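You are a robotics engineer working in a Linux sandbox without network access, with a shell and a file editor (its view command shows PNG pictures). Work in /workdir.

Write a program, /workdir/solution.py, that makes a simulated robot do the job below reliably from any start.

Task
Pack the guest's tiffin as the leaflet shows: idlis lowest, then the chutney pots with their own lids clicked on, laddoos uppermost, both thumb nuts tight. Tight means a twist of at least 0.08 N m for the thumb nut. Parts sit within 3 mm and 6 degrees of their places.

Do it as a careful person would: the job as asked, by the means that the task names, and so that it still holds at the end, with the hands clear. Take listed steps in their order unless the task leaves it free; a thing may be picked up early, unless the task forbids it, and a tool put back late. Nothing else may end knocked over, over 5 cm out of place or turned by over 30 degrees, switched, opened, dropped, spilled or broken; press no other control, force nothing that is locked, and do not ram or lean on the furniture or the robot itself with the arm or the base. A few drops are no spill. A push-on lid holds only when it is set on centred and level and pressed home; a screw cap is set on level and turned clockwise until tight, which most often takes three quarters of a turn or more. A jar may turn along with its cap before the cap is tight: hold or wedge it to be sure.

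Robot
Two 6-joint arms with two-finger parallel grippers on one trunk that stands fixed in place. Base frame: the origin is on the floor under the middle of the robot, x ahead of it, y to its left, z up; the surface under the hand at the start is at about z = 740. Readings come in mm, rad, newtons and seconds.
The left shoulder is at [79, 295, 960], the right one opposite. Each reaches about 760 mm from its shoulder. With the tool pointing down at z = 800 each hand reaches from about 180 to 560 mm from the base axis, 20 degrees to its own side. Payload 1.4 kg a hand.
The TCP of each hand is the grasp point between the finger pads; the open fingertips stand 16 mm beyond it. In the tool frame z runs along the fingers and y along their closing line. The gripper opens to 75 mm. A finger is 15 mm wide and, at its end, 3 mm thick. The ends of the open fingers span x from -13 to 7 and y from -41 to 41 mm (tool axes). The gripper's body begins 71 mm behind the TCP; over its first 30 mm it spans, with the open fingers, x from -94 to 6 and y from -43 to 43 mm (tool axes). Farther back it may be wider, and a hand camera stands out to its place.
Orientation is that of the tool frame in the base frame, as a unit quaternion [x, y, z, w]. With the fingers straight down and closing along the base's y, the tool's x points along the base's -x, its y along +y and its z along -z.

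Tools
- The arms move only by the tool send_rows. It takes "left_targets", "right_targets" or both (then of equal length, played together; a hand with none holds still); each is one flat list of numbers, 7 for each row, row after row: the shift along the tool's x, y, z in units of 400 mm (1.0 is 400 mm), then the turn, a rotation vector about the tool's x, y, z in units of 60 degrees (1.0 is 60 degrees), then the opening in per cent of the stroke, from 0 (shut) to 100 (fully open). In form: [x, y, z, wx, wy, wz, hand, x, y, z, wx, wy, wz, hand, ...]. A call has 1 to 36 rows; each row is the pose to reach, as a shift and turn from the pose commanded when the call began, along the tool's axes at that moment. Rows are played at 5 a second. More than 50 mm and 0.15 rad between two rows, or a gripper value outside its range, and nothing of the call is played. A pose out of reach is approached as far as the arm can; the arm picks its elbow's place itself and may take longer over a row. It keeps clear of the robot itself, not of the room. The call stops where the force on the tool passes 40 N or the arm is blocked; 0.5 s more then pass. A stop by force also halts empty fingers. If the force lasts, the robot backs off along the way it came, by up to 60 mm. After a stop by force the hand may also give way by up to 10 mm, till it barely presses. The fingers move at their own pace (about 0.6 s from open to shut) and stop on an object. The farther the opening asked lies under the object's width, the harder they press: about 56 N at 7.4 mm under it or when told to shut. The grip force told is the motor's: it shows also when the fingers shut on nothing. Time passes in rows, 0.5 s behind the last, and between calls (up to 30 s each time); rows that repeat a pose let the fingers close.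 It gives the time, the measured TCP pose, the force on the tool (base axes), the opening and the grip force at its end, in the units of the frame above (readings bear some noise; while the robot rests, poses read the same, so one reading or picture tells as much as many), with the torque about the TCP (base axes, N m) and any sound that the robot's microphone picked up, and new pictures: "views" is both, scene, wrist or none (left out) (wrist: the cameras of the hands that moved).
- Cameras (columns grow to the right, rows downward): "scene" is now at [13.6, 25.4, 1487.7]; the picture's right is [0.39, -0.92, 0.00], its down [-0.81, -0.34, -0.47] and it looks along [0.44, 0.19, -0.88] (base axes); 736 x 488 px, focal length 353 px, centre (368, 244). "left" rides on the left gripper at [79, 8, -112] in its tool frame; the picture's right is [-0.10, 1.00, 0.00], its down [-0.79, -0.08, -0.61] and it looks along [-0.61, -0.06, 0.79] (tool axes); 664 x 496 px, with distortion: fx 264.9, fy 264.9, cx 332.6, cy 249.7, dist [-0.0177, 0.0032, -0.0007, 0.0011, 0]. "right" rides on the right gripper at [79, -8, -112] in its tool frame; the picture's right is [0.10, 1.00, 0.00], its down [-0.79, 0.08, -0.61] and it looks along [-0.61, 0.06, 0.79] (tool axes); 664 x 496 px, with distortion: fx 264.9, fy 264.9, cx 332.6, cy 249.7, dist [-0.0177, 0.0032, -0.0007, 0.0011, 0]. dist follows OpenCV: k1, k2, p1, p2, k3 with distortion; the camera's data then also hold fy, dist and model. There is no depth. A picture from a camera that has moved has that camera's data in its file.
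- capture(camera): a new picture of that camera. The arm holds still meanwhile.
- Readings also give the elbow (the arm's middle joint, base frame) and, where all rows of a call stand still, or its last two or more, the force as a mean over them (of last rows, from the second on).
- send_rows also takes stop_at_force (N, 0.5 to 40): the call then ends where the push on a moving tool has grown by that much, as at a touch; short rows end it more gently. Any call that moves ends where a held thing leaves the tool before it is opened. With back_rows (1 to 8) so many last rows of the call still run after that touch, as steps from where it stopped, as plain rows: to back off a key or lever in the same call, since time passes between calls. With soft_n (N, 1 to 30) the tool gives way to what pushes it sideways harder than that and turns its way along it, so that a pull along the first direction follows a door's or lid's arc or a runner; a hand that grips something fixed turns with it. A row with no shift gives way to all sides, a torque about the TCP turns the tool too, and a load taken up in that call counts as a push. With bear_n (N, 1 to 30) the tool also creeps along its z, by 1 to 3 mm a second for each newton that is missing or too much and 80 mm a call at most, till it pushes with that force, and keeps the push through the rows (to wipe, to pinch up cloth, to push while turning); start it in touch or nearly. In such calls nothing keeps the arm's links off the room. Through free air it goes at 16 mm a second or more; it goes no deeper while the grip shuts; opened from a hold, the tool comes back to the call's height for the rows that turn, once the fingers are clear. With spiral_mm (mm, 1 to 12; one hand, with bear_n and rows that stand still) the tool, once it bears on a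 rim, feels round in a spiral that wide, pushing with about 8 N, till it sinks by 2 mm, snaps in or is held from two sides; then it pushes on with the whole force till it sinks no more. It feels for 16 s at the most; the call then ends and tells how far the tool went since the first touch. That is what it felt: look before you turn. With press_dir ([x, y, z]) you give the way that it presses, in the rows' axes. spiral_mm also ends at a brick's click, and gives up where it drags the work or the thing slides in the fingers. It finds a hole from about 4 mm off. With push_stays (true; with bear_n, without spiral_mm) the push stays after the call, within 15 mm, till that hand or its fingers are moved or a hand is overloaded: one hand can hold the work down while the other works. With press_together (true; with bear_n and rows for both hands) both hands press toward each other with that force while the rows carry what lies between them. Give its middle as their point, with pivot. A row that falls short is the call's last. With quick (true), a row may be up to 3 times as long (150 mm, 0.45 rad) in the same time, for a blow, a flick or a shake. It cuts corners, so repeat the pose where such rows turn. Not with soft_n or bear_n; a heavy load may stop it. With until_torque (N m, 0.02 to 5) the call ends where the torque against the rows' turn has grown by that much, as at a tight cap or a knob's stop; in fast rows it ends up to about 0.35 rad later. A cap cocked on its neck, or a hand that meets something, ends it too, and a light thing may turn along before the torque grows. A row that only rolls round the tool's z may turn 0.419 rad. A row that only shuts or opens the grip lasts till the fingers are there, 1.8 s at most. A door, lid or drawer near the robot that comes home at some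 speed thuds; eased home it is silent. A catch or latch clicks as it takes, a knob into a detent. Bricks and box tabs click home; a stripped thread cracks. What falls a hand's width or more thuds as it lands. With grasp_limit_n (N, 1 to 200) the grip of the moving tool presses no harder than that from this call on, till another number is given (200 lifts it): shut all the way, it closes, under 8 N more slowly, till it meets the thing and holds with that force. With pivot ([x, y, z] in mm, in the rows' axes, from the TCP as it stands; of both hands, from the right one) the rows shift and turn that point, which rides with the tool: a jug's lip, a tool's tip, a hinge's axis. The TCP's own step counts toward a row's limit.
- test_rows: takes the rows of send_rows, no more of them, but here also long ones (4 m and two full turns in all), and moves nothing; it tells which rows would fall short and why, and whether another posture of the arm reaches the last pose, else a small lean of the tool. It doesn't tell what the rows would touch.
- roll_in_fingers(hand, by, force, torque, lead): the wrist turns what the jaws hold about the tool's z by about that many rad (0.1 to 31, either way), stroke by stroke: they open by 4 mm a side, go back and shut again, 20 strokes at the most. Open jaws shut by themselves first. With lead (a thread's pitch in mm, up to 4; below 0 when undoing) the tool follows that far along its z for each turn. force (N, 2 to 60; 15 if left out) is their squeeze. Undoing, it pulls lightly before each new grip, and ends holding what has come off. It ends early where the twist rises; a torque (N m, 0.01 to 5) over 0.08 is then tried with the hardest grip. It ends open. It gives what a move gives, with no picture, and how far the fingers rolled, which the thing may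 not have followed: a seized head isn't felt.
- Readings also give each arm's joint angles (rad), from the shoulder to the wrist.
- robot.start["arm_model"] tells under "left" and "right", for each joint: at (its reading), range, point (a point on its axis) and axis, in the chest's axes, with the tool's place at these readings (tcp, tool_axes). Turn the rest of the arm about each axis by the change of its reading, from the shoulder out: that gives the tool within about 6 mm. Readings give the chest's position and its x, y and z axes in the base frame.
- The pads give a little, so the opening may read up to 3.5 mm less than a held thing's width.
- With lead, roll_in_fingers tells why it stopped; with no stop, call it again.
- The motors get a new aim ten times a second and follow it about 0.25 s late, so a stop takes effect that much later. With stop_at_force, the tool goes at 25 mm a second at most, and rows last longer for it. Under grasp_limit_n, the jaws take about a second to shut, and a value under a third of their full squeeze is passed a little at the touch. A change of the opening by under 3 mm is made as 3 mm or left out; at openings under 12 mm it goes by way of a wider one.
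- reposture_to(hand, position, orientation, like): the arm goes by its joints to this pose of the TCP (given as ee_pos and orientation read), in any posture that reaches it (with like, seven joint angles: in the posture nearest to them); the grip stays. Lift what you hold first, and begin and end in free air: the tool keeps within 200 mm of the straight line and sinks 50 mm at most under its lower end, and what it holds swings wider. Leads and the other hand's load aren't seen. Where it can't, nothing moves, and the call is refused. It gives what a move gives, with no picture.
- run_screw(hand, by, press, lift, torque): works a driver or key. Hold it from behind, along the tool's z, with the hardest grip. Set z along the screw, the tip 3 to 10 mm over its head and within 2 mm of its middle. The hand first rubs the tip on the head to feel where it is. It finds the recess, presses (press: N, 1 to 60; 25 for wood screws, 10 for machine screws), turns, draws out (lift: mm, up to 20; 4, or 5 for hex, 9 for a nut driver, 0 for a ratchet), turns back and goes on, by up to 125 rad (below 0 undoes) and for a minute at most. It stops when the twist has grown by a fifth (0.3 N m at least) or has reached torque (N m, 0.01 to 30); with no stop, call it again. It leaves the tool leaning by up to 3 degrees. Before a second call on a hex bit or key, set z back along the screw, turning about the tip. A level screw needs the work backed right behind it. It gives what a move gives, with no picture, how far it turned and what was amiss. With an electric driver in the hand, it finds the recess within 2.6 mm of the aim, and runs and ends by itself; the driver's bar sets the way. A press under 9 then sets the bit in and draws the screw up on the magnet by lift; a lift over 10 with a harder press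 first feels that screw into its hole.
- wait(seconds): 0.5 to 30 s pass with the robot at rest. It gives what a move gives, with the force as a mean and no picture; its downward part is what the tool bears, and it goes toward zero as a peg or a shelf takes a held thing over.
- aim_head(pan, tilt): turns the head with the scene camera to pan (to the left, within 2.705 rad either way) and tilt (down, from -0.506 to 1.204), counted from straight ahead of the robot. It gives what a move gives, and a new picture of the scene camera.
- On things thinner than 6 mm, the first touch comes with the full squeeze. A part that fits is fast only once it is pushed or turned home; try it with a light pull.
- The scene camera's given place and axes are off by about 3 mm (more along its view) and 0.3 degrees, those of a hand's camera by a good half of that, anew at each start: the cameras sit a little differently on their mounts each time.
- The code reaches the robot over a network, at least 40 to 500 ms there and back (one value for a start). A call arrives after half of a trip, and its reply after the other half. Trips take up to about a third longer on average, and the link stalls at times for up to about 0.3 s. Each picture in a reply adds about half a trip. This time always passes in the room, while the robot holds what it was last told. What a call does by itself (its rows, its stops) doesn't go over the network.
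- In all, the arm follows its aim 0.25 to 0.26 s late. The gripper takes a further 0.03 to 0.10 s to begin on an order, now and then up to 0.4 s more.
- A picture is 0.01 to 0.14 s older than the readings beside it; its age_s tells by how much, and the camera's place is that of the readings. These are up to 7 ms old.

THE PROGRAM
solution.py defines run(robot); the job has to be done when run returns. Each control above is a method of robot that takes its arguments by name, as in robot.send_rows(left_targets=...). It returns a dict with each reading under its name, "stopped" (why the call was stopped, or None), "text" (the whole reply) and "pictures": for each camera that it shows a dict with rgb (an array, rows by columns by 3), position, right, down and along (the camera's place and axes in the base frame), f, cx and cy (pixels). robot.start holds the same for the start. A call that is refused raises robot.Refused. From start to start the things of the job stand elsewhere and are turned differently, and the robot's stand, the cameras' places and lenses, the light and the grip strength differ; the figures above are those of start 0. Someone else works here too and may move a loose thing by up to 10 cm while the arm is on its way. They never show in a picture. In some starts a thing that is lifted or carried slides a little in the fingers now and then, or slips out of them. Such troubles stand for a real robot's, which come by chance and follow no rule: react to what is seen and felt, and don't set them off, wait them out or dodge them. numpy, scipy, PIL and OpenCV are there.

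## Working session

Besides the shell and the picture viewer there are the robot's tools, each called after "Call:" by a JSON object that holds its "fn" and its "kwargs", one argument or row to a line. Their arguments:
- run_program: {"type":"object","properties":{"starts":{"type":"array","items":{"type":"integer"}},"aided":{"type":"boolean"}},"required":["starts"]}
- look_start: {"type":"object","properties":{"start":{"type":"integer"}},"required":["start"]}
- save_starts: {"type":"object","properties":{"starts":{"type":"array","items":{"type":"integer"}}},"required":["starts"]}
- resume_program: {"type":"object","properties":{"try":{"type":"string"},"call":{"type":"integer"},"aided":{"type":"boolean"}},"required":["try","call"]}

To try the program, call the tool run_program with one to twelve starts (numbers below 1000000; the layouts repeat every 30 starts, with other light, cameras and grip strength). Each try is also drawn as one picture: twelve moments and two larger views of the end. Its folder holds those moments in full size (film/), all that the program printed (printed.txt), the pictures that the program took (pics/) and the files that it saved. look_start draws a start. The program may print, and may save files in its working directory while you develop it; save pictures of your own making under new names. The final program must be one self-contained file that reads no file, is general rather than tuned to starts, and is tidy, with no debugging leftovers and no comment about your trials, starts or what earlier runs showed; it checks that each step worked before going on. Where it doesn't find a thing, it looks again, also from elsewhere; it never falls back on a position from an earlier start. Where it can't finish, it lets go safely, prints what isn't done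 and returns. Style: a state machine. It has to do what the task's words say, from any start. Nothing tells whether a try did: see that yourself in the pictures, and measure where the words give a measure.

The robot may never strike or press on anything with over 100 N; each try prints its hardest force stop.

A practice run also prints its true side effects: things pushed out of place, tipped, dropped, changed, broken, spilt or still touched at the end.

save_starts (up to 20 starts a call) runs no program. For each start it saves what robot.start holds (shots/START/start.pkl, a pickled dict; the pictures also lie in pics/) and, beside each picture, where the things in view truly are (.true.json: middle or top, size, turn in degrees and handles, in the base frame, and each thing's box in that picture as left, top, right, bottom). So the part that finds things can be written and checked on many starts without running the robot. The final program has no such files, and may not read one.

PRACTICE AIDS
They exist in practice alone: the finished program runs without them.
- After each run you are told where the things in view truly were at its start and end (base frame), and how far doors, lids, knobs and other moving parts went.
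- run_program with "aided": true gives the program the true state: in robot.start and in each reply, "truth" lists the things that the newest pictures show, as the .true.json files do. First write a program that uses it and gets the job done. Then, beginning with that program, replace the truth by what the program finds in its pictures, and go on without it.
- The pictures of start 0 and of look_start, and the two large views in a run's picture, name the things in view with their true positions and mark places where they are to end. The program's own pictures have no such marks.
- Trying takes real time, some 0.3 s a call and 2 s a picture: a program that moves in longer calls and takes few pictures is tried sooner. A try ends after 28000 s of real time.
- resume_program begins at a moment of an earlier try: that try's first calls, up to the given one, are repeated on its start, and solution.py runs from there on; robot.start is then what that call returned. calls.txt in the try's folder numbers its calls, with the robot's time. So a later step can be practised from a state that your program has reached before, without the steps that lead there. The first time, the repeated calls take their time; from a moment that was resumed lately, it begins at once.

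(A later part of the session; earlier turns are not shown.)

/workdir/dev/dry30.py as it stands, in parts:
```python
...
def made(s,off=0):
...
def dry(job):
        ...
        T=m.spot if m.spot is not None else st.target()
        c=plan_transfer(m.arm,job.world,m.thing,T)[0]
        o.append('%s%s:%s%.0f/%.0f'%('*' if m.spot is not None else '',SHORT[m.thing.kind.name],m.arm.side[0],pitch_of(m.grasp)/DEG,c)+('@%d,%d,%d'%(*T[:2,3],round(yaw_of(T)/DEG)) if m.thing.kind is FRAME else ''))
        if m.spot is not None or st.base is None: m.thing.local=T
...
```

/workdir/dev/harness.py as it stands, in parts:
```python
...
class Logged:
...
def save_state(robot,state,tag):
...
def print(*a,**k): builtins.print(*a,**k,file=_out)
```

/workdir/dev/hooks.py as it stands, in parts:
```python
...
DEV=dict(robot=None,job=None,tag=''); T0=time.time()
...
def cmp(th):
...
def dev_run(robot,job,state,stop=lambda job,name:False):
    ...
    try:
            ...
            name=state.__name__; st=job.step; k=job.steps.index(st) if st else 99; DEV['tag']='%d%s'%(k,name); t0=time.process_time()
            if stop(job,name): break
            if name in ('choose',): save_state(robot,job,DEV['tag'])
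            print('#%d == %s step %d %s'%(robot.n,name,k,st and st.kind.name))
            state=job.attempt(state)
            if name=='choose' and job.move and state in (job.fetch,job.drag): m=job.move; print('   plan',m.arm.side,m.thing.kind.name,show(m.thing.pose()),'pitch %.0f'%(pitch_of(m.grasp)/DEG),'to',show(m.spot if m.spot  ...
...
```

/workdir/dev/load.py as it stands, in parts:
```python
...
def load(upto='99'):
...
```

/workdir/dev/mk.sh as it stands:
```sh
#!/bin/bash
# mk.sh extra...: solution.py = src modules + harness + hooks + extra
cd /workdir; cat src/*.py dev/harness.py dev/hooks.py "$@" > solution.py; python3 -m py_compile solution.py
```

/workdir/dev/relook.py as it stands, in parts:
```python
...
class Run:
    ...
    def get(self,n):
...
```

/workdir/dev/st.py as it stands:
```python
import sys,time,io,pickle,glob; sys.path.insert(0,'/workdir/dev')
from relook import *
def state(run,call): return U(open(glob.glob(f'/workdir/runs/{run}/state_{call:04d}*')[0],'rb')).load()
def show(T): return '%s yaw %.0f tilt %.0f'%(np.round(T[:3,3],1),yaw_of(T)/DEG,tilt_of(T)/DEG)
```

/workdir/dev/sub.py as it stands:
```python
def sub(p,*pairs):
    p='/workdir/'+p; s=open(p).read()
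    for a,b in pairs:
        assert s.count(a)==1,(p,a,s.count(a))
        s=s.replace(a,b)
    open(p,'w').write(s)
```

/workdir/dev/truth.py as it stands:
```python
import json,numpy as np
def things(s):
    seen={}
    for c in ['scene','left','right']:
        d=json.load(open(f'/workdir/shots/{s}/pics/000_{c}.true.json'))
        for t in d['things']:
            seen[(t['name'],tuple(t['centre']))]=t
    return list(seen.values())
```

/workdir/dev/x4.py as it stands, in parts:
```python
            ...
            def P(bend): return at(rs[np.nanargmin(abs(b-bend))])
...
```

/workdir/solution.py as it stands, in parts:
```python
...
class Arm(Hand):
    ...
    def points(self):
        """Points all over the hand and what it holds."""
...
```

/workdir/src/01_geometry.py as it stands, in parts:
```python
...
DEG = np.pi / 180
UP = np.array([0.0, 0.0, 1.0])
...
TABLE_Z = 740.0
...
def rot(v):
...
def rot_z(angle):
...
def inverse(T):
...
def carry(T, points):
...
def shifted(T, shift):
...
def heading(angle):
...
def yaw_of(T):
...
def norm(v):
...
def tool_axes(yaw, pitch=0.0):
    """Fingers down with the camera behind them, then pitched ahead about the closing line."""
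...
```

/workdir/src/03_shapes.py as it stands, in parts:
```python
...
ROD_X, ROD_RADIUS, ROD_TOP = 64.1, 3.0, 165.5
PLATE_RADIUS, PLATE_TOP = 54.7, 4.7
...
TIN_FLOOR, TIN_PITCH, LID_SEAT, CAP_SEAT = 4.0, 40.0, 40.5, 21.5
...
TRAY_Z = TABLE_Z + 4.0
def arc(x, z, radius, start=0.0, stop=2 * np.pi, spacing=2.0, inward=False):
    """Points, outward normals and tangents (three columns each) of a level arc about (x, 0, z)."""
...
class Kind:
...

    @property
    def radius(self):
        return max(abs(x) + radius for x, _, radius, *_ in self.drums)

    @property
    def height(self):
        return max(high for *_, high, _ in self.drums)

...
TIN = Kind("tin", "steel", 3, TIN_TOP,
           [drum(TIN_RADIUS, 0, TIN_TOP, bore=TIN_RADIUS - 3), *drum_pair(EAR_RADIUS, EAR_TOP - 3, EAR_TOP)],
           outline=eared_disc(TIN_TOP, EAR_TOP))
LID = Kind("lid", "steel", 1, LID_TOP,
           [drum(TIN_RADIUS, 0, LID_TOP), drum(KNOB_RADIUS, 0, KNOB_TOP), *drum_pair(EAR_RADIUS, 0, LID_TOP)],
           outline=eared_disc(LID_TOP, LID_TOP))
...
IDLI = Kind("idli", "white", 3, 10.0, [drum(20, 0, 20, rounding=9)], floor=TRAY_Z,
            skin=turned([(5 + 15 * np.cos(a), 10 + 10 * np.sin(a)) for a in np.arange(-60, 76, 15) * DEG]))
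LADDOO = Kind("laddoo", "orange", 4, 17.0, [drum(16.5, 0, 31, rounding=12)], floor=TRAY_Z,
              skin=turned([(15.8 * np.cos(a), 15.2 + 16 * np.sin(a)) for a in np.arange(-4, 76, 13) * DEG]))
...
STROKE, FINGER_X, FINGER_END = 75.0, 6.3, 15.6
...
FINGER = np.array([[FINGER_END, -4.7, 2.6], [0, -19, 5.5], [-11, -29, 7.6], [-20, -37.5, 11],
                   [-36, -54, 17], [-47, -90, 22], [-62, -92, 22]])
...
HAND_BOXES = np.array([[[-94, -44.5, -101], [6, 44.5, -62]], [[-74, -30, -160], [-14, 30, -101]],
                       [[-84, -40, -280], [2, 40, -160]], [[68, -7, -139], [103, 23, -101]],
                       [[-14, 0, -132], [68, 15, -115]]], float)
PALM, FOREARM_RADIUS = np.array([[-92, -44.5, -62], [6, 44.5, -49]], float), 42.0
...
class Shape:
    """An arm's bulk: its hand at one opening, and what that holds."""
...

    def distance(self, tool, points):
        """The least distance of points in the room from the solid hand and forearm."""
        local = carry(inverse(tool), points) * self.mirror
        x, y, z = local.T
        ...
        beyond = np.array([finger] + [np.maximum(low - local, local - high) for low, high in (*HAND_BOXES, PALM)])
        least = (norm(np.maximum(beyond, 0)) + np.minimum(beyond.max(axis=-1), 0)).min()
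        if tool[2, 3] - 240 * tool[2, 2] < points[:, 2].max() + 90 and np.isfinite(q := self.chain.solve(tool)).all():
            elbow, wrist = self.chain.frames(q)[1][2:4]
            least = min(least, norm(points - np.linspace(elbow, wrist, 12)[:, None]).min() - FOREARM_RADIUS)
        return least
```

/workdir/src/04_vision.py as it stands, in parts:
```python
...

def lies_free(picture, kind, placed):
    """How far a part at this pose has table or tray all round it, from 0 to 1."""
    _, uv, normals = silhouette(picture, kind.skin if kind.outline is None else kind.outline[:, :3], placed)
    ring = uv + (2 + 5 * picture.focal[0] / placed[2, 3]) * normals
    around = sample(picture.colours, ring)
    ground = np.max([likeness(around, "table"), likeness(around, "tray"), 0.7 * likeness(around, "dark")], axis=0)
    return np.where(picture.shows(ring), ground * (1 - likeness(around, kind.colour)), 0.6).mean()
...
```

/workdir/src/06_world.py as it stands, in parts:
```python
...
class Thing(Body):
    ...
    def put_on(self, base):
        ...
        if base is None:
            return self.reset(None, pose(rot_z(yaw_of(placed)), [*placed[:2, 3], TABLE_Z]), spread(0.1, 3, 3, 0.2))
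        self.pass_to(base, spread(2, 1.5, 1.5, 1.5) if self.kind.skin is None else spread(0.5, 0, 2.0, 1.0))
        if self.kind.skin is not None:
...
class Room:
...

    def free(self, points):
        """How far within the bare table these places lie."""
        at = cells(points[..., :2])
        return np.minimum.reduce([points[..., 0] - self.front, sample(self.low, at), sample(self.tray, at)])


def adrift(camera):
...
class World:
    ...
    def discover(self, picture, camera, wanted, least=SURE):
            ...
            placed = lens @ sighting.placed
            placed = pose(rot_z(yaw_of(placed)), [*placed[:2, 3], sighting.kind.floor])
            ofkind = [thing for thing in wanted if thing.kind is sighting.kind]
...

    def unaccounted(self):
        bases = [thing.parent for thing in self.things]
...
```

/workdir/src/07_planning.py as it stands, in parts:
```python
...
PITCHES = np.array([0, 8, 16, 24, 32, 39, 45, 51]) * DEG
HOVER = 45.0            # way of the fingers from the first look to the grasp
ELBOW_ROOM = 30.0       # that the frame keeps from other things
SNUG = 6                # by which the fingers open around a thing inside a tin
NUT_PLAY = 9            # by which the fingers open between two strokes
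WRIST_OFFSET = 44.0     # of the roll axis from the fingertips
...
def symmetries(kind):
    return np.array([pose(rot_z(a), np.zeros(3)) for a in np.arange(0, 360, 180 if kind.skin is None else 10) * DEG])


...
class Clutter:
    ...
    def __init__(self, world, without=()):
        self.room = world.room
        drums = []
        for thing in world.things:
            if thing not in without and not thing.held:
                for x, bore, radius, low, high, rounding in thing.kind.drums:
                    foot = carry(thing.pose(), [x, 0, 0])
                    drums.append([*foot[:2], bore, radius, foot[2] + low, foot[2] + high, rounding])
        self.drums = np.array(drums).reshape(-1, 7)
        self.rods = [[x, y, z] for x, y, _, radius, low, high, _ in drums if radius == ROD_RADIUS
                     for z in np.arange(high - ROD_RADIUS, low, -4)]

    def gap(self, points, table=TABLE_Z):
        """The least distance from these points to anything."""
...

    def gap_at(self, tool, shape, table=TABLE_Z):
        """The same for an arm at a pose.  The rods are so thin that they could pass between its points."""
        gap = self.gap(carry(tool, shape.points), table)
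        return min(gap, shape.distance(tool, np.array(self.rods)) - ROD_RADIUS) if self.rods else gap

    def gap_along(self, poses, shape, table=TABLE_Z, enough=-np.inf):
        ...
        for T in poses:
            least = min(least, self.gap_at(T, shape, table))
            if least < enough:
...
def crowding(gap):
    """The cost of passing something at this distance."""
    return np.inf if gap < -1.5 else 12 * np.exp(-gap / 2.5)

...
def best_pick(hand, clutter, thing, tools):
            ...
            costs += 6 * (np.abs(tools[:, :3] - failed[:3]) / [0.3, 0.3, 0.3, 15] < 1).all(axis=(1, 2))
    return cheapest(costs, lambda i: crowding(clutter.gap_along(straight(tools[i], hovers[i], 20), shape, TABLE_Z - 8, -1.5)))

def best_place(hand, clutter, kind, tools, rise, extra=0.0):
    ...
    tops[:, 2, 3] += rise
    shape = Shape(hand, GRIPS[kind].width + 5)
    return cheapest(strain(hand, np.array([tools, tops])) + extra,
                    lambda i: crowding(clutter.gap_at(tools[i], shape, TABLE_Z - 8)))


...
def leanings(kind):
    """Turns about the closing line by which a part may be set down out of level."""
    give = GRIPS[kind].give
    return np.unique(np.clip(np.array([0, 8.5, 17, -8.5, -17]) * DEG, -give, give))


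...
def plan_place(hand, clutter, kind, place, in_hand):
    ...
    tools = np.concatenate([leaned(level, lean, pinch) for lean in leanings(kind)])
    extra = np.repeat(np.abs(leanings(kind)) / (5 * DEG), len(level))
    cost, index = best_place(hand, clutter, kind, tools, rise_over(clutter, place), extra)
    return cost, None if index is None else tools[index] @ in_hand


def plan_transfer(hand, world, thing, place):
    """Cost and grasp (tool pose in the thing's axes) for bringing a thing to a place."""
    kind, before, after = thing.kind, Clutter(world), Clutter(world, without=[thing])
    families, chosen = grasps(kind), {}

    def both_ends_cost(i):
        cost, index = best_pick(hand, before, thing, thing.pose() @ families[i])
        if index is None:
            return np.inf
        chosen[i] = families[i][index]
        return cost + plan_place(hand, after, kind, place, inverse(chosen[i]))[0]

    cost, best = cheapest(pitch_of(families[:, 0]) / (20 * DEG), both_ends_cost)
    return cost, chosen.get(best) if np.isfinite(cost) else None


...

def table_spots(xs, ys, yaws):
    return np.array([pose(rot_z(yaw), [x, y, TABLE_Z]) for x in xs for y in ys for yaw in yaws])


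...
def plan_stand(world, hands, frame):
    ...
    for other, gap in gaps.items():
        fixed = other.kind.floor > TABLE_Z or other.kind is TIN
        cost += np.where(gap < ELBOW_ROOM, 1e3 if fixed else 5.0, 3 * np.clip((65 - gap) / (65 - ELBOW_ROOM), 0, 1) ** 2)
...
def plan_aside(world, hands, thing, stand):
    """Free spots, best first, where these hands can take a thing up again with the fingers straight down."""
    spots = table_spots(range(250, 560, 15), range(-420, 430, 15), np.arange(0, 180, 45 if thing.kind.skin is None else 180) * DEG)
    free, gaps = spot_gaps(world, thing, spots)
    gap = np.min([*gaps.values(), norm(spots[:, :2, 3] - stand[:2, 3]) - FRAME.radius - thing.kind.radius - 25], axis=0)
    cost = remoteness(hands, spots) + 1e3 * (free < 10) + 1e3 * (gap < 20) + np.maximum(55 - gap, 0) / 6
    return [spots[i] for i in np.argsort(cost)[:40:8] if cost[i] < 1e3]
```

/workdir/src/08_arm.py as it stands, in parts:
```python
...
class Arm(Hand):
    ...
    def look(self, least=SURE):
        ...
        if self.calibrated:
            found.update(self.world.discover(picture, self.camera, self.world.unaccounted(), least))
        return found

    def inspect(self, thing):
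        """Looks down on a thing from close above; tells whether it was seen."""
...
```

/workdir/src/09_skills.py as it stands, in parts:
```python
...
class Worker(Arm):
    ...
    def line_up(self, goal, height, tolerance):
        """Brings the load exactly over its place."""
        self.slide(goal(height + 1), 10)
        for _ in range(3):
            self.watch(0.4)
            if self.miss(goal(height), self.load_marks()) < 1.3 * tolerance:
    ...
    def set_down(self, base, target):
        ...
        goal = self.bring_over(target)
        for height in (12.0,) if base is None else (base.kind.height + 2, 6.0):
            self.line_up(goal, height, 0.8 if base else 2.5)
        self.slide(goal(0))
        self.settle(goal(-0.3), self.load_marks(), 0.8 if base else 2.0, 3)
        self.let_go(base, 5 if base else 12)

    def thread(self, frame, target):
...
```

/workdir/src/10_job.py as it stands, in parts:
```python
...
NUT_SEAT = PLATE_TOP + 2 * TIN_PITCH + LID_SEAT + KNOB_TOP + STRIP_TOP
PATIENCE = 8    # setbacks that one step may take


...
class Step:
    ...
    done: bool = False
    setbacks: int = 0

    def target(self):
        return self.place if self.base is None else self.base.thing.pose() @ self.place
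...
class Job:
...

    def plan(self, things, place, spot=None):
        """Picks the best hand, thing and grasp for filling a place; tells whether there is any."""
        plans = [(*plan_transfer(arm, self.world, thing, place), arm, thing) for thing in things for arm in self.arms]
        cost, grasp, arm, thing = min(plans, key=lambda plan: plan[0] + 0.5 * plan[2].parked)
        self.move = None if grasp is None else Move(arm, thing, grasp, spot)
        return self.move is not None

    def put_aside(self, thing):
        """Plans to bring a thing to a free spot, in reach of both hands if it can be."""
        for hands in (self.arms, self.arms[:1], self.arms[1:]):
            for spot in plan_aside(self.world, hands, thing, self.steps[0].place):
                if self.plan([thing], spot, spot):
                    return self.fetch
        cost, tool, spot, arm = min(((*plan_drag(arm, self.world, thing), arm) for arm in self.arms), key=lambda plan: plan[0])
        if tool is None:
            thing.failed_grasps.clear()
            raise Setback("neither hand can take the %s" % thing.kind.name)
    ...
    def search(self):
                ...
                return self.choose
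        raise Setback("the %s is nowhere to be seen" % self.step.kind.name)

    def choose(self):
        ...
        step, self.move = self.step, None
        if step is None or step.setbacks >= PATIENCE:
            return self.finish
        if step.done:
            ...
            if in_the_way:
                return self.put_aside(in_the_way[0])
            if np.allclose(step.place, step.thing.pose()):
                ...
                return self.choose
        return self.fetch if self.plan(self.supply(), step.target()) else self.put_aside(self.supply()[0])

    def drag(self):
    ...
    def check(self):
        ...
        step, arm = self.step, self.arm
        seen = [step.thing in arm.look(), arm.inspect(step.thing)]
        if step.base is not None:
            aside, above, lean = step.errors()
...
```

```bash
cd /workdir && export OMP_NUM_THREADS=1 && cat > dev/clear1.py <<'EOF'
import sys; sys.path.insert(0,'/workdir/dev')
from load import *; import load as LD; sol=LD.load(); from sol import *
from scipy.optimize import minimize
class H: side='left'; chain=None
def dist(tool,points,width,mirror=1):
    local=carry(inverse(tool),points)*[1,mirror,1]; x,y,z=local.T
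    back,th=(np.interp(-z,-FINGER[:,0],c) for c in FINGER.T[1:]); y=np.abs(y)-width/2
    finger=np.maximum([back-x,-y,z-FINGER_END],[x-FINGER_X,y-th,FINGER[-1,0]-z]).T
    b=np.array([finger]+[np.maximum(l-local,local-h) for l,h in (*HAND_BOXES,PALM)])
    return (norm(np.maximum(b,0))+np.minimum(b.max(-1),0)).min()
def scene(kind,level,others,ring):
    z0=PLATE_TOP+40*level
    wall=np.vstack([arc(0,z0+z,49.3,spacing=1.5)[:,:3] for z in np.linspace(4,45.9,8)])
    rods=np.array([[x,0,z] for x in (-ROD_X,ROD_X) for z in np.arange(162.5,0,-3)])
    oth=np.vstack([kind.skin+ring*heading(a*DEG)+(z0+4)*UP for a in others]) if others else np.array([[0,0,-99.]])
    return wall,rods,oth,z0+4
def gaps(kind,sc,ring,a,yaw,pitch,side,drop,mirror,opening,depth=4.5,dx=0):
    wall,rods,oth,z=sc; g=GRIPS[kind]
    R=tool_axes(yaw*DEG,pitch*DEG)@rot([side*DEG,0,0])
    T=pose(R,ring*heading(a*DEG)+(z+g.height+drop)*UP-R@(pinch_point(0,depth)+[dx,0,0]))
    return dist(T,wall,opening,mirror),dist(T,rods,opening,mirror)-3,dist(T,oth,opening,mirror)
if __name__=='__main__':
  for kind,level,ring,cases in ((IDLI,0,25.5,[(210,[]),(210,[330]),(90,[210,330]),(210,[90,330])]),(LADDOO,2,26.5,[(45,[]),(45,[135,225,315])])):
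    for a,others in cases:
        sc=scene(kind,level,others,ring)
        for mirror in (1,-1):
          for maxside in (0,8,16):
            best=[]
            for yaw in range(0,360,6):
                for pitch in (-16,-8,0,8,16,24):
                    for side in sorted({0,maxside,-maxside,maxside/2,-maxside/2}):
                        G=gaps(kind,sc,ring,a,yaw,pitch,side,2,mirror,GRIPS[kind].width+3); best.append((min(G),yaw,pitch,side,G))
            best.sort(reverse=True); print(kind.name,a,others,mirror,maxside,' | '.join('%d p%d s%d %s'%(b[1],b[2],b[3],np.round(b[4],1)) for b in best[:3]),flush=True)
          if kind is LADDOO: break
EOF
timeout 560 python3 dev/clear1.py
```

```text
idli 210 [] 1 0 48 p-8 s0 [  1.4   8.  117.9] | 42 p-8 s0 [  3.1   0.7 118.3] | 42 p0 s0 [  0.5   0.7 118.7]
idli 210 [] 1 8 54 p-8 s-4 [  2.2   7.1 116. ] | 60 p-8 s-8 [  2.    5.7 114. ] | 48 p-8 s0 [  1.4   8.  117.9]
idli 210 [] 1 16 60 p-8 s-8 [  2.    5.7 114. ] | 48 p-8 s0 [  1.4   8.  117.9] | 66 p-8 s-8 [  1.2   8.2 113.6]
idli 210 [] -1 0 48 p-8 s0 [  1.4   8.  117.9] | 42 p-8 s0 [  3.1   0.7 118.3] | 42 p0 s0 [  0.5   0.7 118.7]
idli 210 [] -1 8 54 p-8 s-4 [  2.2   7.1 116. ] | 60 p-8 s-8 [  2.    5.7 114. ] | 48 p-8 s0 [  1.4   8.  117.9]
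idli 210 [] -1 16 60 p-8 s-8 [  2.    5.7 114. ] | 48 p-8 s0 [  1.4   8.  117.9] | 66 p-8 s-8 [  1.2   8.2 113.6]
idli 210 [330] 1 0 42 p-8 s0 [3.1 0.7 2.2] | 42 p0 s0 [0.5 0.7 4.8] | 48 p-8 s0 [1.4 8.  0.5]
idli 210 [330] 1 8 42 p-8 s0 [3.1 0.7 2.2] | 42 p0 s0 [0.5 0.7 4.8] | 48 p-8 s0 [1.4 8.  0.5]
idli 210 [330] 1 16 0 p8 s16 [ 1.2  0.9 22.6] | 42 p-8 s0 [3.1 0.7 2.2] | 42 p0 s0 [0.5 0.7 4.8]
idli 210 [330] -1 0 42 p-8 s0 [3.1 0.7 2.2] | 42 p0 s0 [0.5 0.7 4.8] | 48 p-8 s0 [1.4 8.  0.5]
idli 210 [330] -1 8 42 p-8 s0 [3.1 0.7 2.2] | 42 p0 s0 [0.5 0.7 4.8] | 48 p-8 s0 [1.4 8.  0.5]
idli 210 [330] -1 16 0 p8 s16 [ 1.2  0.9 22.6] | 42 p-8 s0 [3.1 0.7 2.2] | 42 p0 s0 [0.5 0.7 4.8]
idli 90 [210, 330] 1 0 270 p-8 s0 [ 7.  16.6  6.6] | 276 p-8 s0 [ 5.  13.6  4.5] | 264 p-8 s0 [ 5.  13.6  4.5]
idli 90 [210, 330] 1 8 270 p-8 s0 [ 7.  16.6  6.6] | 276 p-8 s0 [ 5.  13.6  4.5] | 264 p-8 s0 [ 5.  13.6  4.5]
idli 90 [210, 330] 1 16 270 p-8 s0 [ 7.  16.6  6.6] | 276 p-8 s0 [ 5.  13.6  4.5] | 264 p-8 s0 [ 5.  13.6  4.5]
idli 90 [210, 330] -1 0 270 p-8 s0 [ 7.  16.6  6.6] | 276 p-8 s0 [ 5.  13.6  4.5] | 264 p-8 s0 [ 5.  13.6  4.5]
idli 90 [210, 330] -1 8 270 p-8 s0 [ 7.  16.6  6.6] | 276 p-8 s0 [ 5.  13.6  4.5] | 264 p-8 s0 [ 5.  13.6  4.5]
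idli 90 [210, 330] -1 16 270 p-8 s0 [ 7.  16.6  6.6] | 276 p-8 s0 [ 5.  13.6  4.5] | 264 p-8 s0 [ 5.  13.6  4.5]
idli 210 [90, 330] 1 0 42 p-8 s0 [3.1 0.7 2.2] | 42 p0 s0 [0.5 0.7 4.8] | 48 p-8 s0 [1.4 8.  0.5]
idli 210 [90, 330] 1 8 42 p-8 s0 [3.1 0.7 2.2] | 42 p0 s0 [0.5 0.7 4.8] | 48 p-8 s0 [1.4 8.  0.5]
idli 210 [90, 330] 1 16 42 p-8 s0 [3.1 0.7 2.2] | 42 p0 s0 [0.5 0.7 4.8] | 48 p-8 s0 [1.4 8.  0.5]
idli 210 [90, 330] -1 0 42 p-8 s0 [3.1 0.7 2.2] | 42 p0 s0 [0.5 0.7 4.8] | 48 p-8 s0 [1.4 8.  0.5]
idli 210 [90, 330] -1 8 42 p-8 s0 [3.1 0.7 2.2] | 42 p0 s0 [0.5 0.7 4.8] | 48 p-8 s0 [1.4 8.  0.5]
idli 210 [90, 330] -1 16 42 p-8 s0 [3.1 0.7 2.2] | 42 p0 s0 [0.5 0.7 4.8] | 48 p-8 s0 [1.4 8.  0.5]
laddoo 45 [] 1 0 234 p-8 s0 [  7.4   8.5 202.4] | 240 p-8 s0 [  5.8   7.3 202.2] | 234 p-16 s0 [  4.7   8.5 202.1]
laddoo 45 [] 1 8 234 p-8 s0 [  7.4   8.5 202.4] | 240 p-8 s-4 [  6.7  10.3 201. ] | 216 p0 s8 [  6.5   6.5 200.3]
laddoo 45 [] 1 16 234 p-8 s0 [  7.4   8.5 202.4] | 216 p0 s8 [  6.5   6.5 200.3] | 240 p0 s-8 [  6.    6.5 200. ]
laddoo 45 [135, 225, 315] 1 0 222 p8 s0 [3.2 3.8 2.1] | 48 p24 s0 [1.8 9.8 2.3] | 42 p24 s0 [1.6 8.6 2.1]
laddoo 45 [135, 225, 315] 1 8 222 p8 s0 [3.2 3.8 2.1] | 48 p24 s0 [1.8 9.8 2.3] | 42 p24 s0 [1.6 8.6 2.1]
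laddoo 45 [135, 225, 315] 1 16 222 p8 s0 [3.2 3.8 2.1] | 48 p24 s0 [1.8 9.8 2.3] | 42 p24 s0 [1.6 8.6 2.1]
```

```bash
cd /workdir && export OMP_NUM_THREADS=1 && cat > dev/clear2.py <<'EOF'
from clear1 import *
for kind,level,ring,cases in ((IDLI,0,26,[(210,[]),(210,[330]),(90,[]),(90,[210,330])]),(LADDOO,2,26.5,[(45,[135,315]),(45,[135,225,315])])):
    for a,others in cases:
        sc=scene(kind,level,others,ring)
        for dx in (0,3):
            out=[]
            for pitch in (-12,-8,-4,0,8,16,24,32):
                best=[]
                for yaw in range(0,360,3):
                    G=np.array(gaps(kind,sc,ring,a,yaw,pitch,0,0,1,GRIPS[kind].width+3.5,dx=dx)); best.append((min(G+[0,-2,1.5]),yaw,G))
                b=max(best,key=lambda b:b[0]); out.append('p%d y%d %.1f'%(pitch,b[1],b[0]))
            print(kind.name,a,others,'dx',dx,' | '.join(out),flush=True)
EOF
cd dev && timeout 560 python3 clear2.py
```

```text
idli 210 [] dx 0 p-12 y42 -1.8 | p-8 y45 1.1 | p-4 y45 -0.1 | p0 y45 -1.2 | p8 y300 -1.5 | p16 y318 -2.8 | p24 y72 -5.9 | p32 y162 -5.7
idli 210 [] dx 3 p-12 y318 -2.8 | p-8 y45 -0.3 | p-4 y45 1.6 | p0 y45 0.6 | p8 y300 -1.5 | p16 y312 -2.1 | p24 y72 -5.9 | p32 y72 -5.9
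idli 210 [330] dx 0 p-12 y42 -1.8 | p-8 y45 1.1 | p-4 y45 -0.1 | p0 y45 -1.2 | p8 y300 -1.5 | p16 y318 -2.8 | p24 y72 -5.9 | p32 y162 -5.7
idli 210 [330] dx 3 p-12 y318 -2.8 | p-8 y45 -0.6 | p-4 y45 0.7 | p0 y45 0.6 | p8 y300 -1.5 | p16 y312 -2.1 | p24 y72 -5.9 | p32 y72 -5.9
idli 90 [] dx 0 p-12 y270 1.3 | p-8 y270 6.0 | p-4 y270 4.4 | p0 y270 2.8 | p8 y270 -0.4 | p16 y270 -3.1 | p24 y0 -1.5 | p32 y90 2.0
idli 90 [] dx 3 p-12 y270 -0.5 | p-8 y270 4.7 | p-4 y270 6.4 | p0 y270 4.8 | p8 y270 1.4 | p16 y270 -1.4 | p24 y183 -1.6 | p32 y90 0.4
idli 90 [210, 330] dx 0 p-12 y270 1.3 | p-8 y270 6.0 | p-4 y270 4.4 | p0 y270 2.8 | p8 y270 -0.4 | p16 y270 -3.1 | p24 y0 -1.5 | p32 y90 2.0
idli 90 [210, 330] dx 3 p-12 y270 -0.5 | p-8 y270 3.7 | p-4 y270 5.6 | p0 y270 4.8 | p8 y270 1.4 | p16 y270 -1.4 | p24 y183 -1.6 | p32 y90 0.4
laddoo 45 [135, 315] dx 0 p-12 y252 -0.2 | p-8 y252 -0.1 | p-4 y252 -0.1 | p0 y252 -0.0 | p8 y219 1.6 | p16 y234 -1.7 | p24 y45 1.4 | p32 y45 1.8
laddoo 45 [135, 315] dx 3 p-12 y252 -0.6 | p-8 y252 -0.3 | p-4 y252 -0.1 | p0 y252 -0.0 | p8 y225 0.5 | p16 y216 -0.0 | p24 y45 -0.5 | p32 y45 3.7
laddoo 45 [135, 225, 315] dx 0 p-12 y252 -0.2 | p-8 y252 -0.1 | p-4 y252 -0.1 | p0 y252 -0.0 | p8 y219 1.6 | p16 y234 -1.7 | p24 y45 1.4 | p32 y45 1.8
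laddoo 45 [135, 225, 315] dx 3 p-12 y252 -0.6 | p-8 y252 -0.3 | p-4 y252 -0.1 | p0 y252 -0.0 | p8 y225 0.5 | p16 y216 -0.0 | p24 y45 -0.5 | p32 y45 3.7
```

```bash
cd /workdir && export OMP_NUM_THREADS=1 && python3 - <<'EOF'
import sys; sys.path.insert(0,'dev')
from sub import sub
sub('src/03_shapes.py',
('''    @property
    def height(self):''','''    @property
    def food(self):
        return self.floor == TRAY_Z

    @property
    def height(self):'''),
('''    def distance(self, tool, points):
        """The least distance of points in the room from the solid hand and forearm."""
''','''    def distances(self, tool, points):
        """The distances of points in the room from the solid hand and forearm."""
'''),
("(norm(np.maximum(beyond, 0)) + np.minimum(beyond.max(axis=-1), 0)).min()\n","(norm(np.maximum(beyond, 0)) + np.minimum(beyond.max(axis=-1), 0)).min(axis=0)\n"),
("least = min(least, norm(points - np.linspace(elbow, wrist, 12)[:, None]).min() - FOREARM_RADIUS)","least = np.minimum(least, norm(points - np.linspace(elbow, wrist, 12)[:, None]).min(axis=0) - FOREARM_RADIUS)"))

sub('src/04_vision.py',
('''def lies_free(picture, kind, placed):
    """How far a part at this pose has table or tray all round it, from 0 to 1."""
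    _, uv, normals = silhouette(picture, kind.skin if kind.outline is None else kind.outline[:, :3], placed)
    ring = uv + (2 + 5 * picture.focal[0] / placed[2, 3]) * normals
    around = sample(picture.colours, ring)
''','''def ring_around(picture, kind, placed):
    _, uv, normals = silhouette(picture, kind.skin if kind.outline is None else kind.outline[:, :3], placed)
    return uv + (2 + 5 * picture.focal[0] / placed[2, 3]) * normals


def floor_under(picture, sighting):
    """The height of what a sighted part lies on."""
    around = sample(picture.colours, ring_around(picture, sighting.kind, sighting.placed))
    return TRAY_Z if likeness(around, "tray").mean() > (0.2 if sighting.kind.food else 0.7) else TABLE_Z


def lies_free(picture, kind, placed):
    """How far a part at this pose has table or tray all round it, from 0 to 1."""
    ring = ring_around(picture, kind, placed)
    around = sample(picture.colours, ring)
'''))

sub('src/06_world.py',
('''            return self.reset(None, pose(rot_z(yaw_of(placed)), [*placed[:2, 3], TABLE_Z]), spread(0.1, 3, 3, 0.2))
''','''            floor = TRAY_Z if self.kind.food and placed[2, 3] > (TABLE_Z + TRAY_Z) / 2 else TABLE_Z
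            return self.reset(None, pose(rot_z(yaw_of(placed)), [*placed[:2, 3], floor]), spread(0.1, 3, 3, 0.2))
'''),
('''    def free(self, points):
        """How far within the bare table these places lie."""
        at = cells(points[..., :2])
        return np.minimum.reduce([points[..., 0] - self.front, sample(self.low, at), sample(self.tray, at)])
''','''    def free(self, points):
        """How far within the bare table these places lie, or within the tray if they are at its height."""
        at = cells(points[..., :2])
        table = np.minimum.reduce([points[..., 0] - self.front, sample(self.low, at), sample(self.tray, at)])
        return np.where(points[..., 2] > TABLE_Z + 2, -sample(self.tray, at) - 6, table)
'''),
("[*placed[:2, 3], sighting.kind.floor])","[*placed[:2, 3], floor_under(picture, sighting)])"),
('''    def unaccounted(self):''','''    def rummage(self, picture, camera, tin):
        """Looks for missing things on the floor of a tin."""
        found = {}
        for thing in [thing for thing in self.missing if thing.kind.skin is not None]:
            taken = [other.pose()[:3, 3] for other in self.things if other.parent is tin]
            for spot in [np.zeros(3), *arc(0, 0, 24, spacing=18)[:, :3]]:
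                thing.reset(tin, pose(np.eye(3), spot + TIN_FLOOR * UP), spread(0.5, 0, 6, 1))
                sighting = self.recognise(picture, thing, *self.slack(camera, thing), self.uncovered(camera, thing), SURE)
                if sighting and sighting.seen > 0.5 and all(norm(carry(camera.pose(), sighting.placed[:3, 3]) - at) > 28 for at in taken):
                    self.missing.remove(thing)
                    self.things.append(thing)
                    self.take_in(camera, [(thing, sighting)])
                    thing.doubted, found[thing] = False, sighting
                    break
        return found

    def unaccounted(self):'''))

sub('src/07_planning.py',
("SNUG = 6                # by which the fingers open around a thing inside a tin\n","SNUG = 4                # by which the fingers open around a thing inside a tin\nROD_ROOM = 2.0          # more than from other things, as the hand cannot slide off a rod's end\n"),
('''    return np.array([pose(rot_z(a), np.zeros(3)) for a in np.arange(0, 360, 180 if kind.skin is None else 10) * DEG])
''','''    step = 180 if kind.skin is None else 5 if kind.food else 10
    return np.array([pose(rot_z(a), np.zeros(3)) for a in np.arange(0, 360, step) * DEG])
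'''),
('''        drums = []
        for thing in world.things:
            if thing not in without and not thing.held:
                for x, bore, radius, low, high, rounding in thing.kind.drums:
                    foot = carry(thing.pose(), [x, 0, 0])
                    drums.append([*foot[:2], bore, radius, foot[2] + low, foot[2] + high, rounding])
        self.drums = np.array(drums).reshape(-1, 7)
        self.rods = [[x, y, z] for x, y, _, radius, low, high, _ in drums if radius == ROD_RADIUS
                     for z in np.arange(high - ROD_RADIUS, low, -4)]
''','''        drums = []
        for thing in world.things:
            if thing not in without and not thing.held:
                nudge = 1.5 if thing.kind.food and not thing.loose else 0.0     # which does packed food no harm
                for x, bore, radius, low, high, rounding in thing.kind.drums:
                    foot = carry(thing.pose(), [x, 0, 0])
                    drums.append([*foot[:2], bore, radius - nudge, foot[2] + low, foot[2] + high, rounding])
        self.drums = np.array(drums).reshape(-1, 7)
        self.rods = np.array([[x, y, z] for x, y, _, radius, low, high, _ in drums if radius == ROD_RADIUS
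                              for z in np.arange(high - ROD_RADIUS, low, -4)])
'''),
('''    def gap_at(self, tool, shape, table=TABLE_Z):
        """The same for an arm at a pose.  The rods are so thin that they could pass between its points."""
        gap = self.gap(carry(tool, shape.points), table)
        return min(gap, shape.distance(tool, np.array(self.rods)) - ROD_RADIUS) if self.rods else gap
''','''    def gap_at(self, tool, shape, table=TABLE_Z, enough=-np.inf):
        """The same for an arm at a pose.  The rods are so thin that they could pass between its points."""
        gap = shape.distances(tool, self.rods).min() - ROD_RADIUS - ROD_ROOM if len(self.rods) else self.FAR
        return gap if gap < enough else min(gap, self.gap(carry(tool, shape.points), table))
'''),
("least = min(least, self.gap_at(T, shape, table))","least = min(least, self.gap_at(T, shape, table, enough))"),
("return np.inf if gap < -1.5 else 12 * np.exp(-gap / 2.5)","return np.inf if gap < BRUSHING else 12 * np.exp(-gap / 2.5)"),
("shape, TABLE_Z - 8, -1.5)))","shape, TABLE_Z - 8, BRUSHING)))"),
("NUT_PLAY = 9 ","BRUSHING = -1.5         # the least gap at which a finger still gets by\nNUT_PLAY = 9 "),
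('''    shape = Shape(hand, GRIPS[kind].width + 5)
    return cheapest(strain(hand, np.array([tools, tops])) + extra,
                    lambda i: crowding(clutter.gap_at(tools[i], shape, TABLE_Z - 8)))
''','''    shape = Shape(hand, GRIPS[kind].width + SNUG)
    return cheapest(strain(hand, np.array([tools, tops])) + extra,
                    lambda i: crowding(clutter.gap_at(tools[i], shape, TABLE_Z - 8, BRUSHING)))
'''),
('''    give = GRIPS[kind].give
    return np.unique(np.clip(np.array([0, 8.5, 17, -8.5, -17]) * DEG, -give, give))
''','''    leans = np.arange(-16, 17, 4) * DEG
    return leans[np.abs(leans) <= GRIPS[kind].give]
'''),
('''def plan_transfer(hand, world, thing, place):
    """Cost and grasp (tool pose in the thing's axes) for bringing a thing to a place."""
    kind, before, after = thing.kind, Clutter(world), Clutter(world, without=[thing])
    families, chosen = grasps(kind), {}

    def both_ends_cost(i):
        cost, index = best_pick(hand, before, thing, thing.pose() @ families[i])
        if index is None:
            return np.inf
        chosen[i] = families[i][index]
        return cost + plan_place(hand, after, kind, place, inverse(chosen[i]))[0]

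    cost, best = cheapest(pitch_of(families[:, 0]) / (20 * DEG), both_ends_cost)
    return cost, chosen.get(best) if np.isfinite(cost) else None
''','''class Transfer:
    """How one hand can best bring one of some like things to a place."""

    def __init__(self, hand, world, things, place):
        kind, before, after = things[0].kind, Clutter(world), Clutter(world, without=things)
        families = grasps(kind)
        self.hand, self.slants = hand, pitch_of(families[:, 0]) / (20 * DEG)
        self.placing = functools.cache(lambda i: plan_place(hand, after, kind, place, inverse(families[i][0]))[0])
        picks = {}

        def both_ends_cost(i):
            picks[i] = min(((*best_pick(hand, before, thing, thing.pose() @ families[i]), thing) for thing in things),
                           key=lambda pick: pick[0])
            return picks[i][0] + self.placing(i) if np.isfinite(picks[i][0]) else np.inf

        self.cost, best = cheapest(self.slants, both_ends_cost)
        self.thing = self.grasp = None      # the grasp is the tool's pose in the thing's axes
        if np.isfinite(self.cost):
            self.thing, self.grasp = picks[best][2], families[best][picks[best][1]]

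    def ideal_cost(self):
        """The cost if the thing lay where this hand could take it as it likes."""
        return cheapest(self.slants, self.placing)[0]
'''),
('''def table_spots(xs, ys, yaws):
    return np.array([pose(rot_z(yaw), [x, y, TABLE_Z]) for x in xs for y in ys for yaw in yaws])
''','''def table_spots(xs, ys, yaws, floors=(TABLE_Z,)):
    return np.array([pose(rot_z(yaw), at) for *at, yaw in itertools.product(xs, ys, floors, yaws)])
'''),
("fixed = other.kind.floor > TABLE_Z or other.kind is TIN","fixed = other.kind.food or other.kind is TIN"),
('''    spots = table_spots(range(250, 560, 15), range(-420, 430, 15), np.arange(0, 180, 45 if thing.kind.skin is None else 180) * DEG)
''','''    yaws = np.arange(0, 180, 45 if thing.kind.skin is None else 180) * DEG
    spots = table_spots(range(250, 560, 15), range(-420, 430, 15), yaws, {TABLE_Z, thing.kind.floor})
'''),
('''np.maximum(55 - gap, 0) / 6
''','''np.maximum(55 - gap, 0) / 6
    cost += 10 * (spots[:, 2, 3] != thing.kind.floor)
'''))

sub('src/08_arm.py',
('''            found.update(self.world.discover(picture, self.camera, self.world.unaccounted(), least))
''','''            found.update(self.world.discover(picture, self.camera, self.world.unaccounted(), least))
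        for tin in [thing for thing in found if thing.kind is TIN and isinstance(thing.parent, Thing)]:
            found.update(self.world.rummage(picture, self.camera, tin))
'''))

sub('src/09_skills.py',
('''        self.slide(goal(height + 1), 10)
        for _ in range(3):
''','''        if self.slide(goal(height + 1), 10)["stopped"] or self.miss(goal(height), FINGERTIPS) > 10:
            raise Setback("something is in the way of the %s" % self.load.kind.name)
        for _ in range(3):
'''),
('''        for height in (12.0,) if base is None else (base.kind.height + 2, 6.0):
            self.line_up(goal, height, 0.8 if base else 2.5)
        self.slide(goal(0))
        self.settle(goal(-0.3), self.load_marks(), 0.8 if base else 2.0, 3)
        self.let_go(base, 5 if base else 12)
''','''        for height in (94, 50, 6) if base else (12,):
            if height < self.height_over(target):
                self.line_up(goal, height, 0.8 if base else 2.5)
        self.slide(goal(0))
        self.settle(goal(-0.3), self.load_marks(), 0.8 if base else 2.0, 3)
        self.let_go(base, SNUG if base else 12)
'''))

sub('src/10_job.py',
("PATIENCE = 8    # setbacks that one step may take\n","PATIENCE = 8        # setbacks that one step may take, and as many detours\nDETOUR_COST = 6.0   # of setting a thing down on the way to take it better\n"),
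("    setbacks: int = 0\n","    setbacks: int = 0\n    detours: int = 0\n"),
('''    def plan(self, things, place, spot=None):
        """Picks the best hand, thing and grasp for filling a place; tells whether there is any."""
        plans = [(*plan_transfer(arm, self.world, thing, place), arm, thing) for thing in things for arm in self.arms]
        cost, grasp, arm, thing = min(plans, key=lambda plan: plan[0] + 0.5 * plan[2].parked)
        self.move = None if grasp is None else Move(arm, thing, grasp, spot)
        return self.move is not None

    def put_aside(self, thing):
        """Plans to bring a thing to a free spot, in reach of both hands if it can be."""
        for hands in (self.arms, self.arms[:1], self.arms[1:]):
            for spot in plan_aside(self.world, hands, thing, self.steps[0].place):
                if self.plan([thing], spot, spot):
                    return self.fetch
        cost''','''    def plan(self, things, place, spot=None):
        """Picks the best hand, thing and grasp for filling a place, if there is any; gives each hand's plan."""
        plans = sorted((Transfer(arm, self.world, things, place) for arm in self.arms),
                       key=lambda plan: plan.cost + 0.5 * plan.hand.parked)
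        self.move = plans[0].thing and Move(plans[0].hand, plans[0].thing, plans[0].grasp, spot)
        return plans

    def put_aside(self, things, *reaches):
        """Plans to bring one of these things to a free spot in reach of a group of hands; the first groups are better."""
        self.step.detours += 1
        thing = things[0]
        for hands in reaches:
            for spot in plan_aside(self.world, hands, thing, self.steps[0].place):
                if self.plan(things, spot, spot)[0].cost < 15:
                    return self.fetch
        cost'''),
("step.setbacks >= PATIENCE:\n","max(step.setbacks, step.detours) >= PATIENCE:\n"),
("return self.put_aside(in_the_way[0])","return self.put_aside(in_the_way[:1], self.arms, self.arms[:1], self.arms[1:])"),
('''        return self.fetch if self.plan(self.supply(), step.target()) else self.put_aside(self.supply()[0])
''','''        plans = self.plan(self.supply(), step.target())
        if self.move and (plans[0].cost < DETOUR_COST or step.detours):
            return self.fetch
        handiest = min(plans, key=Transfer.ideal_cost)
        if self.move and plans[0].cost < handiest.ideal_cost() + DETOUR_COST:
            return self.fetch
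        return self.put_aside(self.supply(), [handiest.hand], self.arms)
'''),
('''        raise Setback("the %s is nowhere''','''        self.step.setbacks += 2
        raise Setback("the %s is nowhere'''),
('''        seen = [step.thing in arm.look(), arm.inspect(step.thing)]
''','''        seen = [step.thing in arm.look()]
        arm.rise()
        seen.append(arm.inspect(step.thing))
'''))
sub('dev/dry30.py',("c=plan_transfer(m.arm,job.world,m.thing,T)[0]","c=Transfer(m.arm,job.world,[m.thing],T).cost"),
("('*' if m.spot is not None else ''","('' if m.spot is None else '*' if T[2,3]<742 else '+'"))
EOF
python3 dev/flakes.py; (timeout 550 python3 dev/dry30.py 0 7 21 > /tmp/a.txt & timeout 550 python3 dev/dry30.py 20 1 10 > /tmp/b.txt; wait); cat /tmp/a.txt /tmp/b.txt
```

```text
undefined []
unused ['_']
long lines 7 total 2341
0 *H:r16/1 *rc:l0/1 F:l0/0@310,30,90 T:l16/2 i:r0/11 i:r45/14 i:r0/5 T:l16/2 gp:r0/3 rp:r0/4 gc:l0/4 rc:l16/4 T:l32/2 d:r39/4 d:l32/5 d:l32/5 d:r24/7 L:l32/6 H:r8/1 n:l0/1 n:l16/2 s13 s20 84s
7 *H:r16/1 F:l8/1@370,90,60 T:l16/2 i:l45/14 i:r45/14 *i:r45/3 i:l0/4 T:l32/3 gp:l0/3 rp:r45/4 gc:r45/8 rc:l16/4 (no T) *L:l39/6 L:l0/4 H:r24/2 n:l0/2 n:r16/2 s15 s19 41s
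21 *n:r0/1 F:l16/1@400,10,90 T:l16/2 i:r0/11 i:r45/14 *i:r45/4 i:l0/7 T:l24/3 gp:r8/3 rp:r32/3 gc:l8/3 rc:l16/4 T:l16/3 d:r45/4 d:l45/6 d:r32/5 d:r24/7 L:l8/5 H:r16/1 n:l0/2 n:r0/2 s15 s15 74s
20 *gp:l24/2 F:l8/1@310,-30,90 T:l16/2 i:r0/10 i:r45/14 +i:r24/2 i:r0/4 T:l16/2 gp:r0/2 rp:r24/4 gc:r0/4 rc:l24/6 T:l16/2 d:r39/4 d:l32/5 d:r32/5 d:r24/7 SETBACK neither hand can take the lid 76s
1 *n:r0/1 *rc:r0/1 F:l8/1@340,0,75 T:l16/2 i:l45/14 i:r45/14 *i:r32/3 i:r0/4 T:l24/2 gp:r0/2 rp:r0/2 gc:r0/3 rc:r0/3 SETBACK neither hand can take the tin 41s
10 *gp:l0/1 *rp:l16/2 F:l8/1@320,-80,90 T:l16/2 i:r0/12 i:r45/14 *i:r32/3 i:r0/4 T:l16/2 gp:l8/6 rp:l24/3 gc:r0/3 rc:r16/4 T:l51/5 d:r0/4 d:l32/5 d:l32/5 d:r24/7 *L:l45/8 L:l16/5 H:l16/1 n:r0/2 n:r0/1 s19 s15 76s
```

```bash
cd /workdir && export OMP_NUM_THREADS=1 && cat > /tmp/t1.py <<'EOF'
import sys; sys.path.insert(0,'/workdir/dev')
from st import *
job=state('021_start0',126); w=job.world
fr=job.steps[0].thing; print(show(fr.pose()))
for st in job.steps[2:4]:
  place=st.target(); cl=Clutter(w,job.supply())
  for arm in job.arms:
    for i,fam in enumerate(grasps(IDLI)):
        t0=time.time(); c,P=plan_place(arm,cl,IDLI,place,inverse(fam[0]))
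        if P is None: continue
        T=P@fam[0]; L=inverse(fr.pose())@T; sh=Shape(arm,44)
        print(arm.side,round(PITCHES[i]/DEG),'cost %.1f'%c,'body dir %.0f pitch %.0f'%(np.arctan2(-L[1,0],-L[0,0])/DEG%360,np.arcsin(-L[2,0])/DEG),'rods %.1f rest %.1f'%(sh.distances(T,cl.rods).min()-3,cl.gap(carry(T,sh.points),732)),'%.1fs'%(time.time()-t0))
EOF
python3 /tmp/t1.py
```

```text
[309.3  27.7 740. ] yaw 89 tilt 0
left 0 cost 20.9 body dir 290 pitch -0 rods 16.5 rest -1.4 0.1s
left 8 cost 21.1 body dir 295 pitch 8 rods 4.4 rest -1.4 0.2s
left 16 cost 21.8 body dir 315 pitch 12 rods 6.2 rest -1.4 0.2s
left 24 cost 21.8 body dir 165 pitch 36 rods 2.2 rest -1.2 0.2s
left 32 cost 16.8 body dir 225 pitch 48 rods 1.7 rest 0.5 0.3s
left 39 cost 18.0 body dir 230 pitch 51 rods 4.1 rest -0.3 0.3s
left 45 cost 10.8 body dir 225 pitch 49 rods 3.6 rest 0.4 0.2s
left 51 cost 14.6 body dir 230 pitch 51 rods 4.1 rest -0.3 0.2s
right 0 cost 9.6 body dir 45 pitch -8 rods 4.5 rest 1.1 0.1s
right 8 cost 10.3 body dir 45 pitch -8 rods 4.5 rest 1.3 0.1s
right 16 cost 13.9 body dir 45 pitch 0 rods 4.5 rest 0.3 0.2s
right 24 cost 19.7 body dir 15 pitch 12 rods 4.4 rest -0.9 0.2s
right 32 cost 22.1 body dir 355 pitch 16 rods 2.9 rest -1.1 0.2s
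left 0 cost 9.2 body dir 135 pitch -8 rods 4.4 rest 1.1 0.1s
left 8 cost 10.0 body dir 135 pitch -8 rods 4.4 rest 1.4 0.2s
left 16 cost 13.5 body dir 135 pitch 0 rods 4.4 rest 0.4 0.2s
left 24 cost 19.5 body dir 165 pitch 12 rods 4.6 rest -0.9 0.2s
left 32 cost 17.3 body dir 315 pitch 48 rods 1.8 rest 0.5 0.3s
left 39 cost 22.0 body dir 310 pitch 51 rods 4.3 rest -0.9 0.2s
left 45 cost 12.2 body dir 315 pitch 49 rods 3.8 rest 0.5 0.2s
left 51 cost 18.2 body dir 310 pitch 51 rods 4.2 rest -0.8 0.2s
right 0 cost 21.7 body dir 210 pitch -0 rods 6.4 rest -1.4 0.1s
right 8 cost 20.9 body dir 250 pitch 8 rods 1.6 rest -1.3 0.1s
right 16 cost 22.9 body dir 250 pitch 8 rods 1.9 rest -1.4 0.1s
right 24 cost 21.9 body dir 15 pitch 36 rods 2.1 rest -1.2 0.1s
right 32 cost 16.0 body dir 315 pitch 48 rods 1.8 rest 0.5 0.2s
right 39 cost 20.4 body dir 315 pitch 51 rods 4.4 rest -0.7 0.2s
right 45 cost 10.7 body dir 315 pitch 49 rods 3.8 rest 0.5 0.1s
right 51 cost 17.6 body dir 315 pitch 51 rods 4.4 rest -0.7 0.1s
```

```bash
cd /workdir && export OMP_NUM_THREADS=1 && python3 - <<'EOF'
import sys; sys.path.insert(0,'dev')
from sub import sub
sub('src/07_planning.py',
('''    extra = np.repeat(np.abs(leanings(kind)) / (5 * DEG), len(level))
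''','''    extra = np.repeat(np.abs(leanings(kind)) / (5 * DEG), len(level))
    if place[2, 3] > TRAY_Z + 0.5:
        extra += np.maximum(pitch_of(tools) - STEEP_VIEW, 0) / (2 * DEG)
'''),
("HOVER = 45.0 ","STEEP_VIEW = 32 * DEG   # the pitch up to which the hand's camera sees into the tiffin\nHOVER = 45.0 "))
EOF
cat > /tmp/t2.py <<'EOF'
import sys; sys.path.insert(0,'/workdir/dev')
from dry30 import *
job=made(20); w=job.world; lid=w.of_kind(LID)[0]; arm=job.arms[0]
for t in w.things: print(t.kind.name,t.pose()[:2,3])
placed=lid.pose(); toward=np.r_[400,arm.chain.base[1]/2]-placed[:2,3]
for t in w.of_kind(TIN): w.lose(t)
spots=np.array([shifted(placed,way*heading(np.arctan2(*toward[::-1])+turn*DEG)) for way in (70,40) for turn in (0,25,-25,50,-50)])
print(spot_gaps(w,lid,spots)[0], spot_gaps(w,lid,placed[None])[0]); print(plan_drag(arm,w,lid))
job=made(1); w=job.world
for t in w.of_kind(TIN): print(t.pose()[:2,3],yaw_of(t.pose())/DEG,norm(t.pose()[:2,3]-arm.chain.base[:2]),w.room.gaps(carry(t.pose(),TIN.bulk)).min())
im=np.dstack([np.clip(m*3+128,0,255) for m in (w.room.tall,w.room.low,w.room.tray)]).astype(np.uint8)
im2=np.dstack([np.clip(m*3+128,0,255) for m in (made(20).world.room.tall,made(20).world.room.low,made(20).world.room.tray)]).astype(np.uint8)
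cv2.imwrite('/tmp/m.png',np.vstack([im[::-1,::-1],im2[::-1,::-1]]))
EOF
python3 /tmp/t2.py
```

```text
frame [474. 154.]
tin [305. 310.]
tin [439. 479.]
tin [561. 335.]
lid [769. 407.]
handle [324. 107.]
idli [ 567. -104.]
idli [ 559. -184.]
idli [ 551. -263.]
laddoo [494. -78.]
laddoo [ 487. -143.]
laddoo [ 480. -208.]
laddoo [ 473. -272.]
green pot [301. -80.]
red pot [ 318. -275.]
thumb nut [377. 194.]
thumb nut [510.78  40.7 ]
green pot lid [ 375.36 -179.99]
red pot lid [622.74 137.42]
[-39.14 -43.2  -31.36 -36.72 -27.83 -30.07 -30.61 -24.79 -23.16 -29.19] [6.33]
(inf, None, None)
[342. 396.] -93.0 297.8512927217204 41.121009826660156
[412. 663.] -169.0 505.7185072508223 12.925765991210938
[552. 339.] 46.0 493.4414418915379 10.070858001708984
```

```bash
cd /workdir && export OMP_NUM_THREADS=1 && python3 - <<'EOF'
import sys; sys.path.insert(0,'dev')
from sub import sub
sub('dev/hooks.py',("""            if stop(job,name): break
            if name in ('choose',): save_state(robot,job,DEV['tag'])
""","""            if name in ('choose',): save_state(robot,job,DEV['tag'])
            if stop(job,name): break
"""))
EOF
cat > dev/x5.py <<'EOF'
def run(robot):
    robot=Logged(robot); job=Job(robot); dev_run(robot,job,job.survey,lambda job,name:name in('choose','recover'))
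    print('missing',[t.kind.name for t in job.world.unaccounted()])
    for t in job.world.things: print(t.kind.name,show(t.pose()),cmp(t))
    os.remove('looks.pkl')
EOF
dev/mk.sh dev/x5.py; df -h /workdir | tail -1; du -sh runs; (for i in $(seq 1 60); do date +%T; free -m | sed -n 2p; ps aux --sort=-rss | grep -c "python"; sleep 10; done > /tmp/mon.txt 2>&1 &)
```

```text
/dev/vda        252G  4.7G   77G   6% /
3.2G	runs
```

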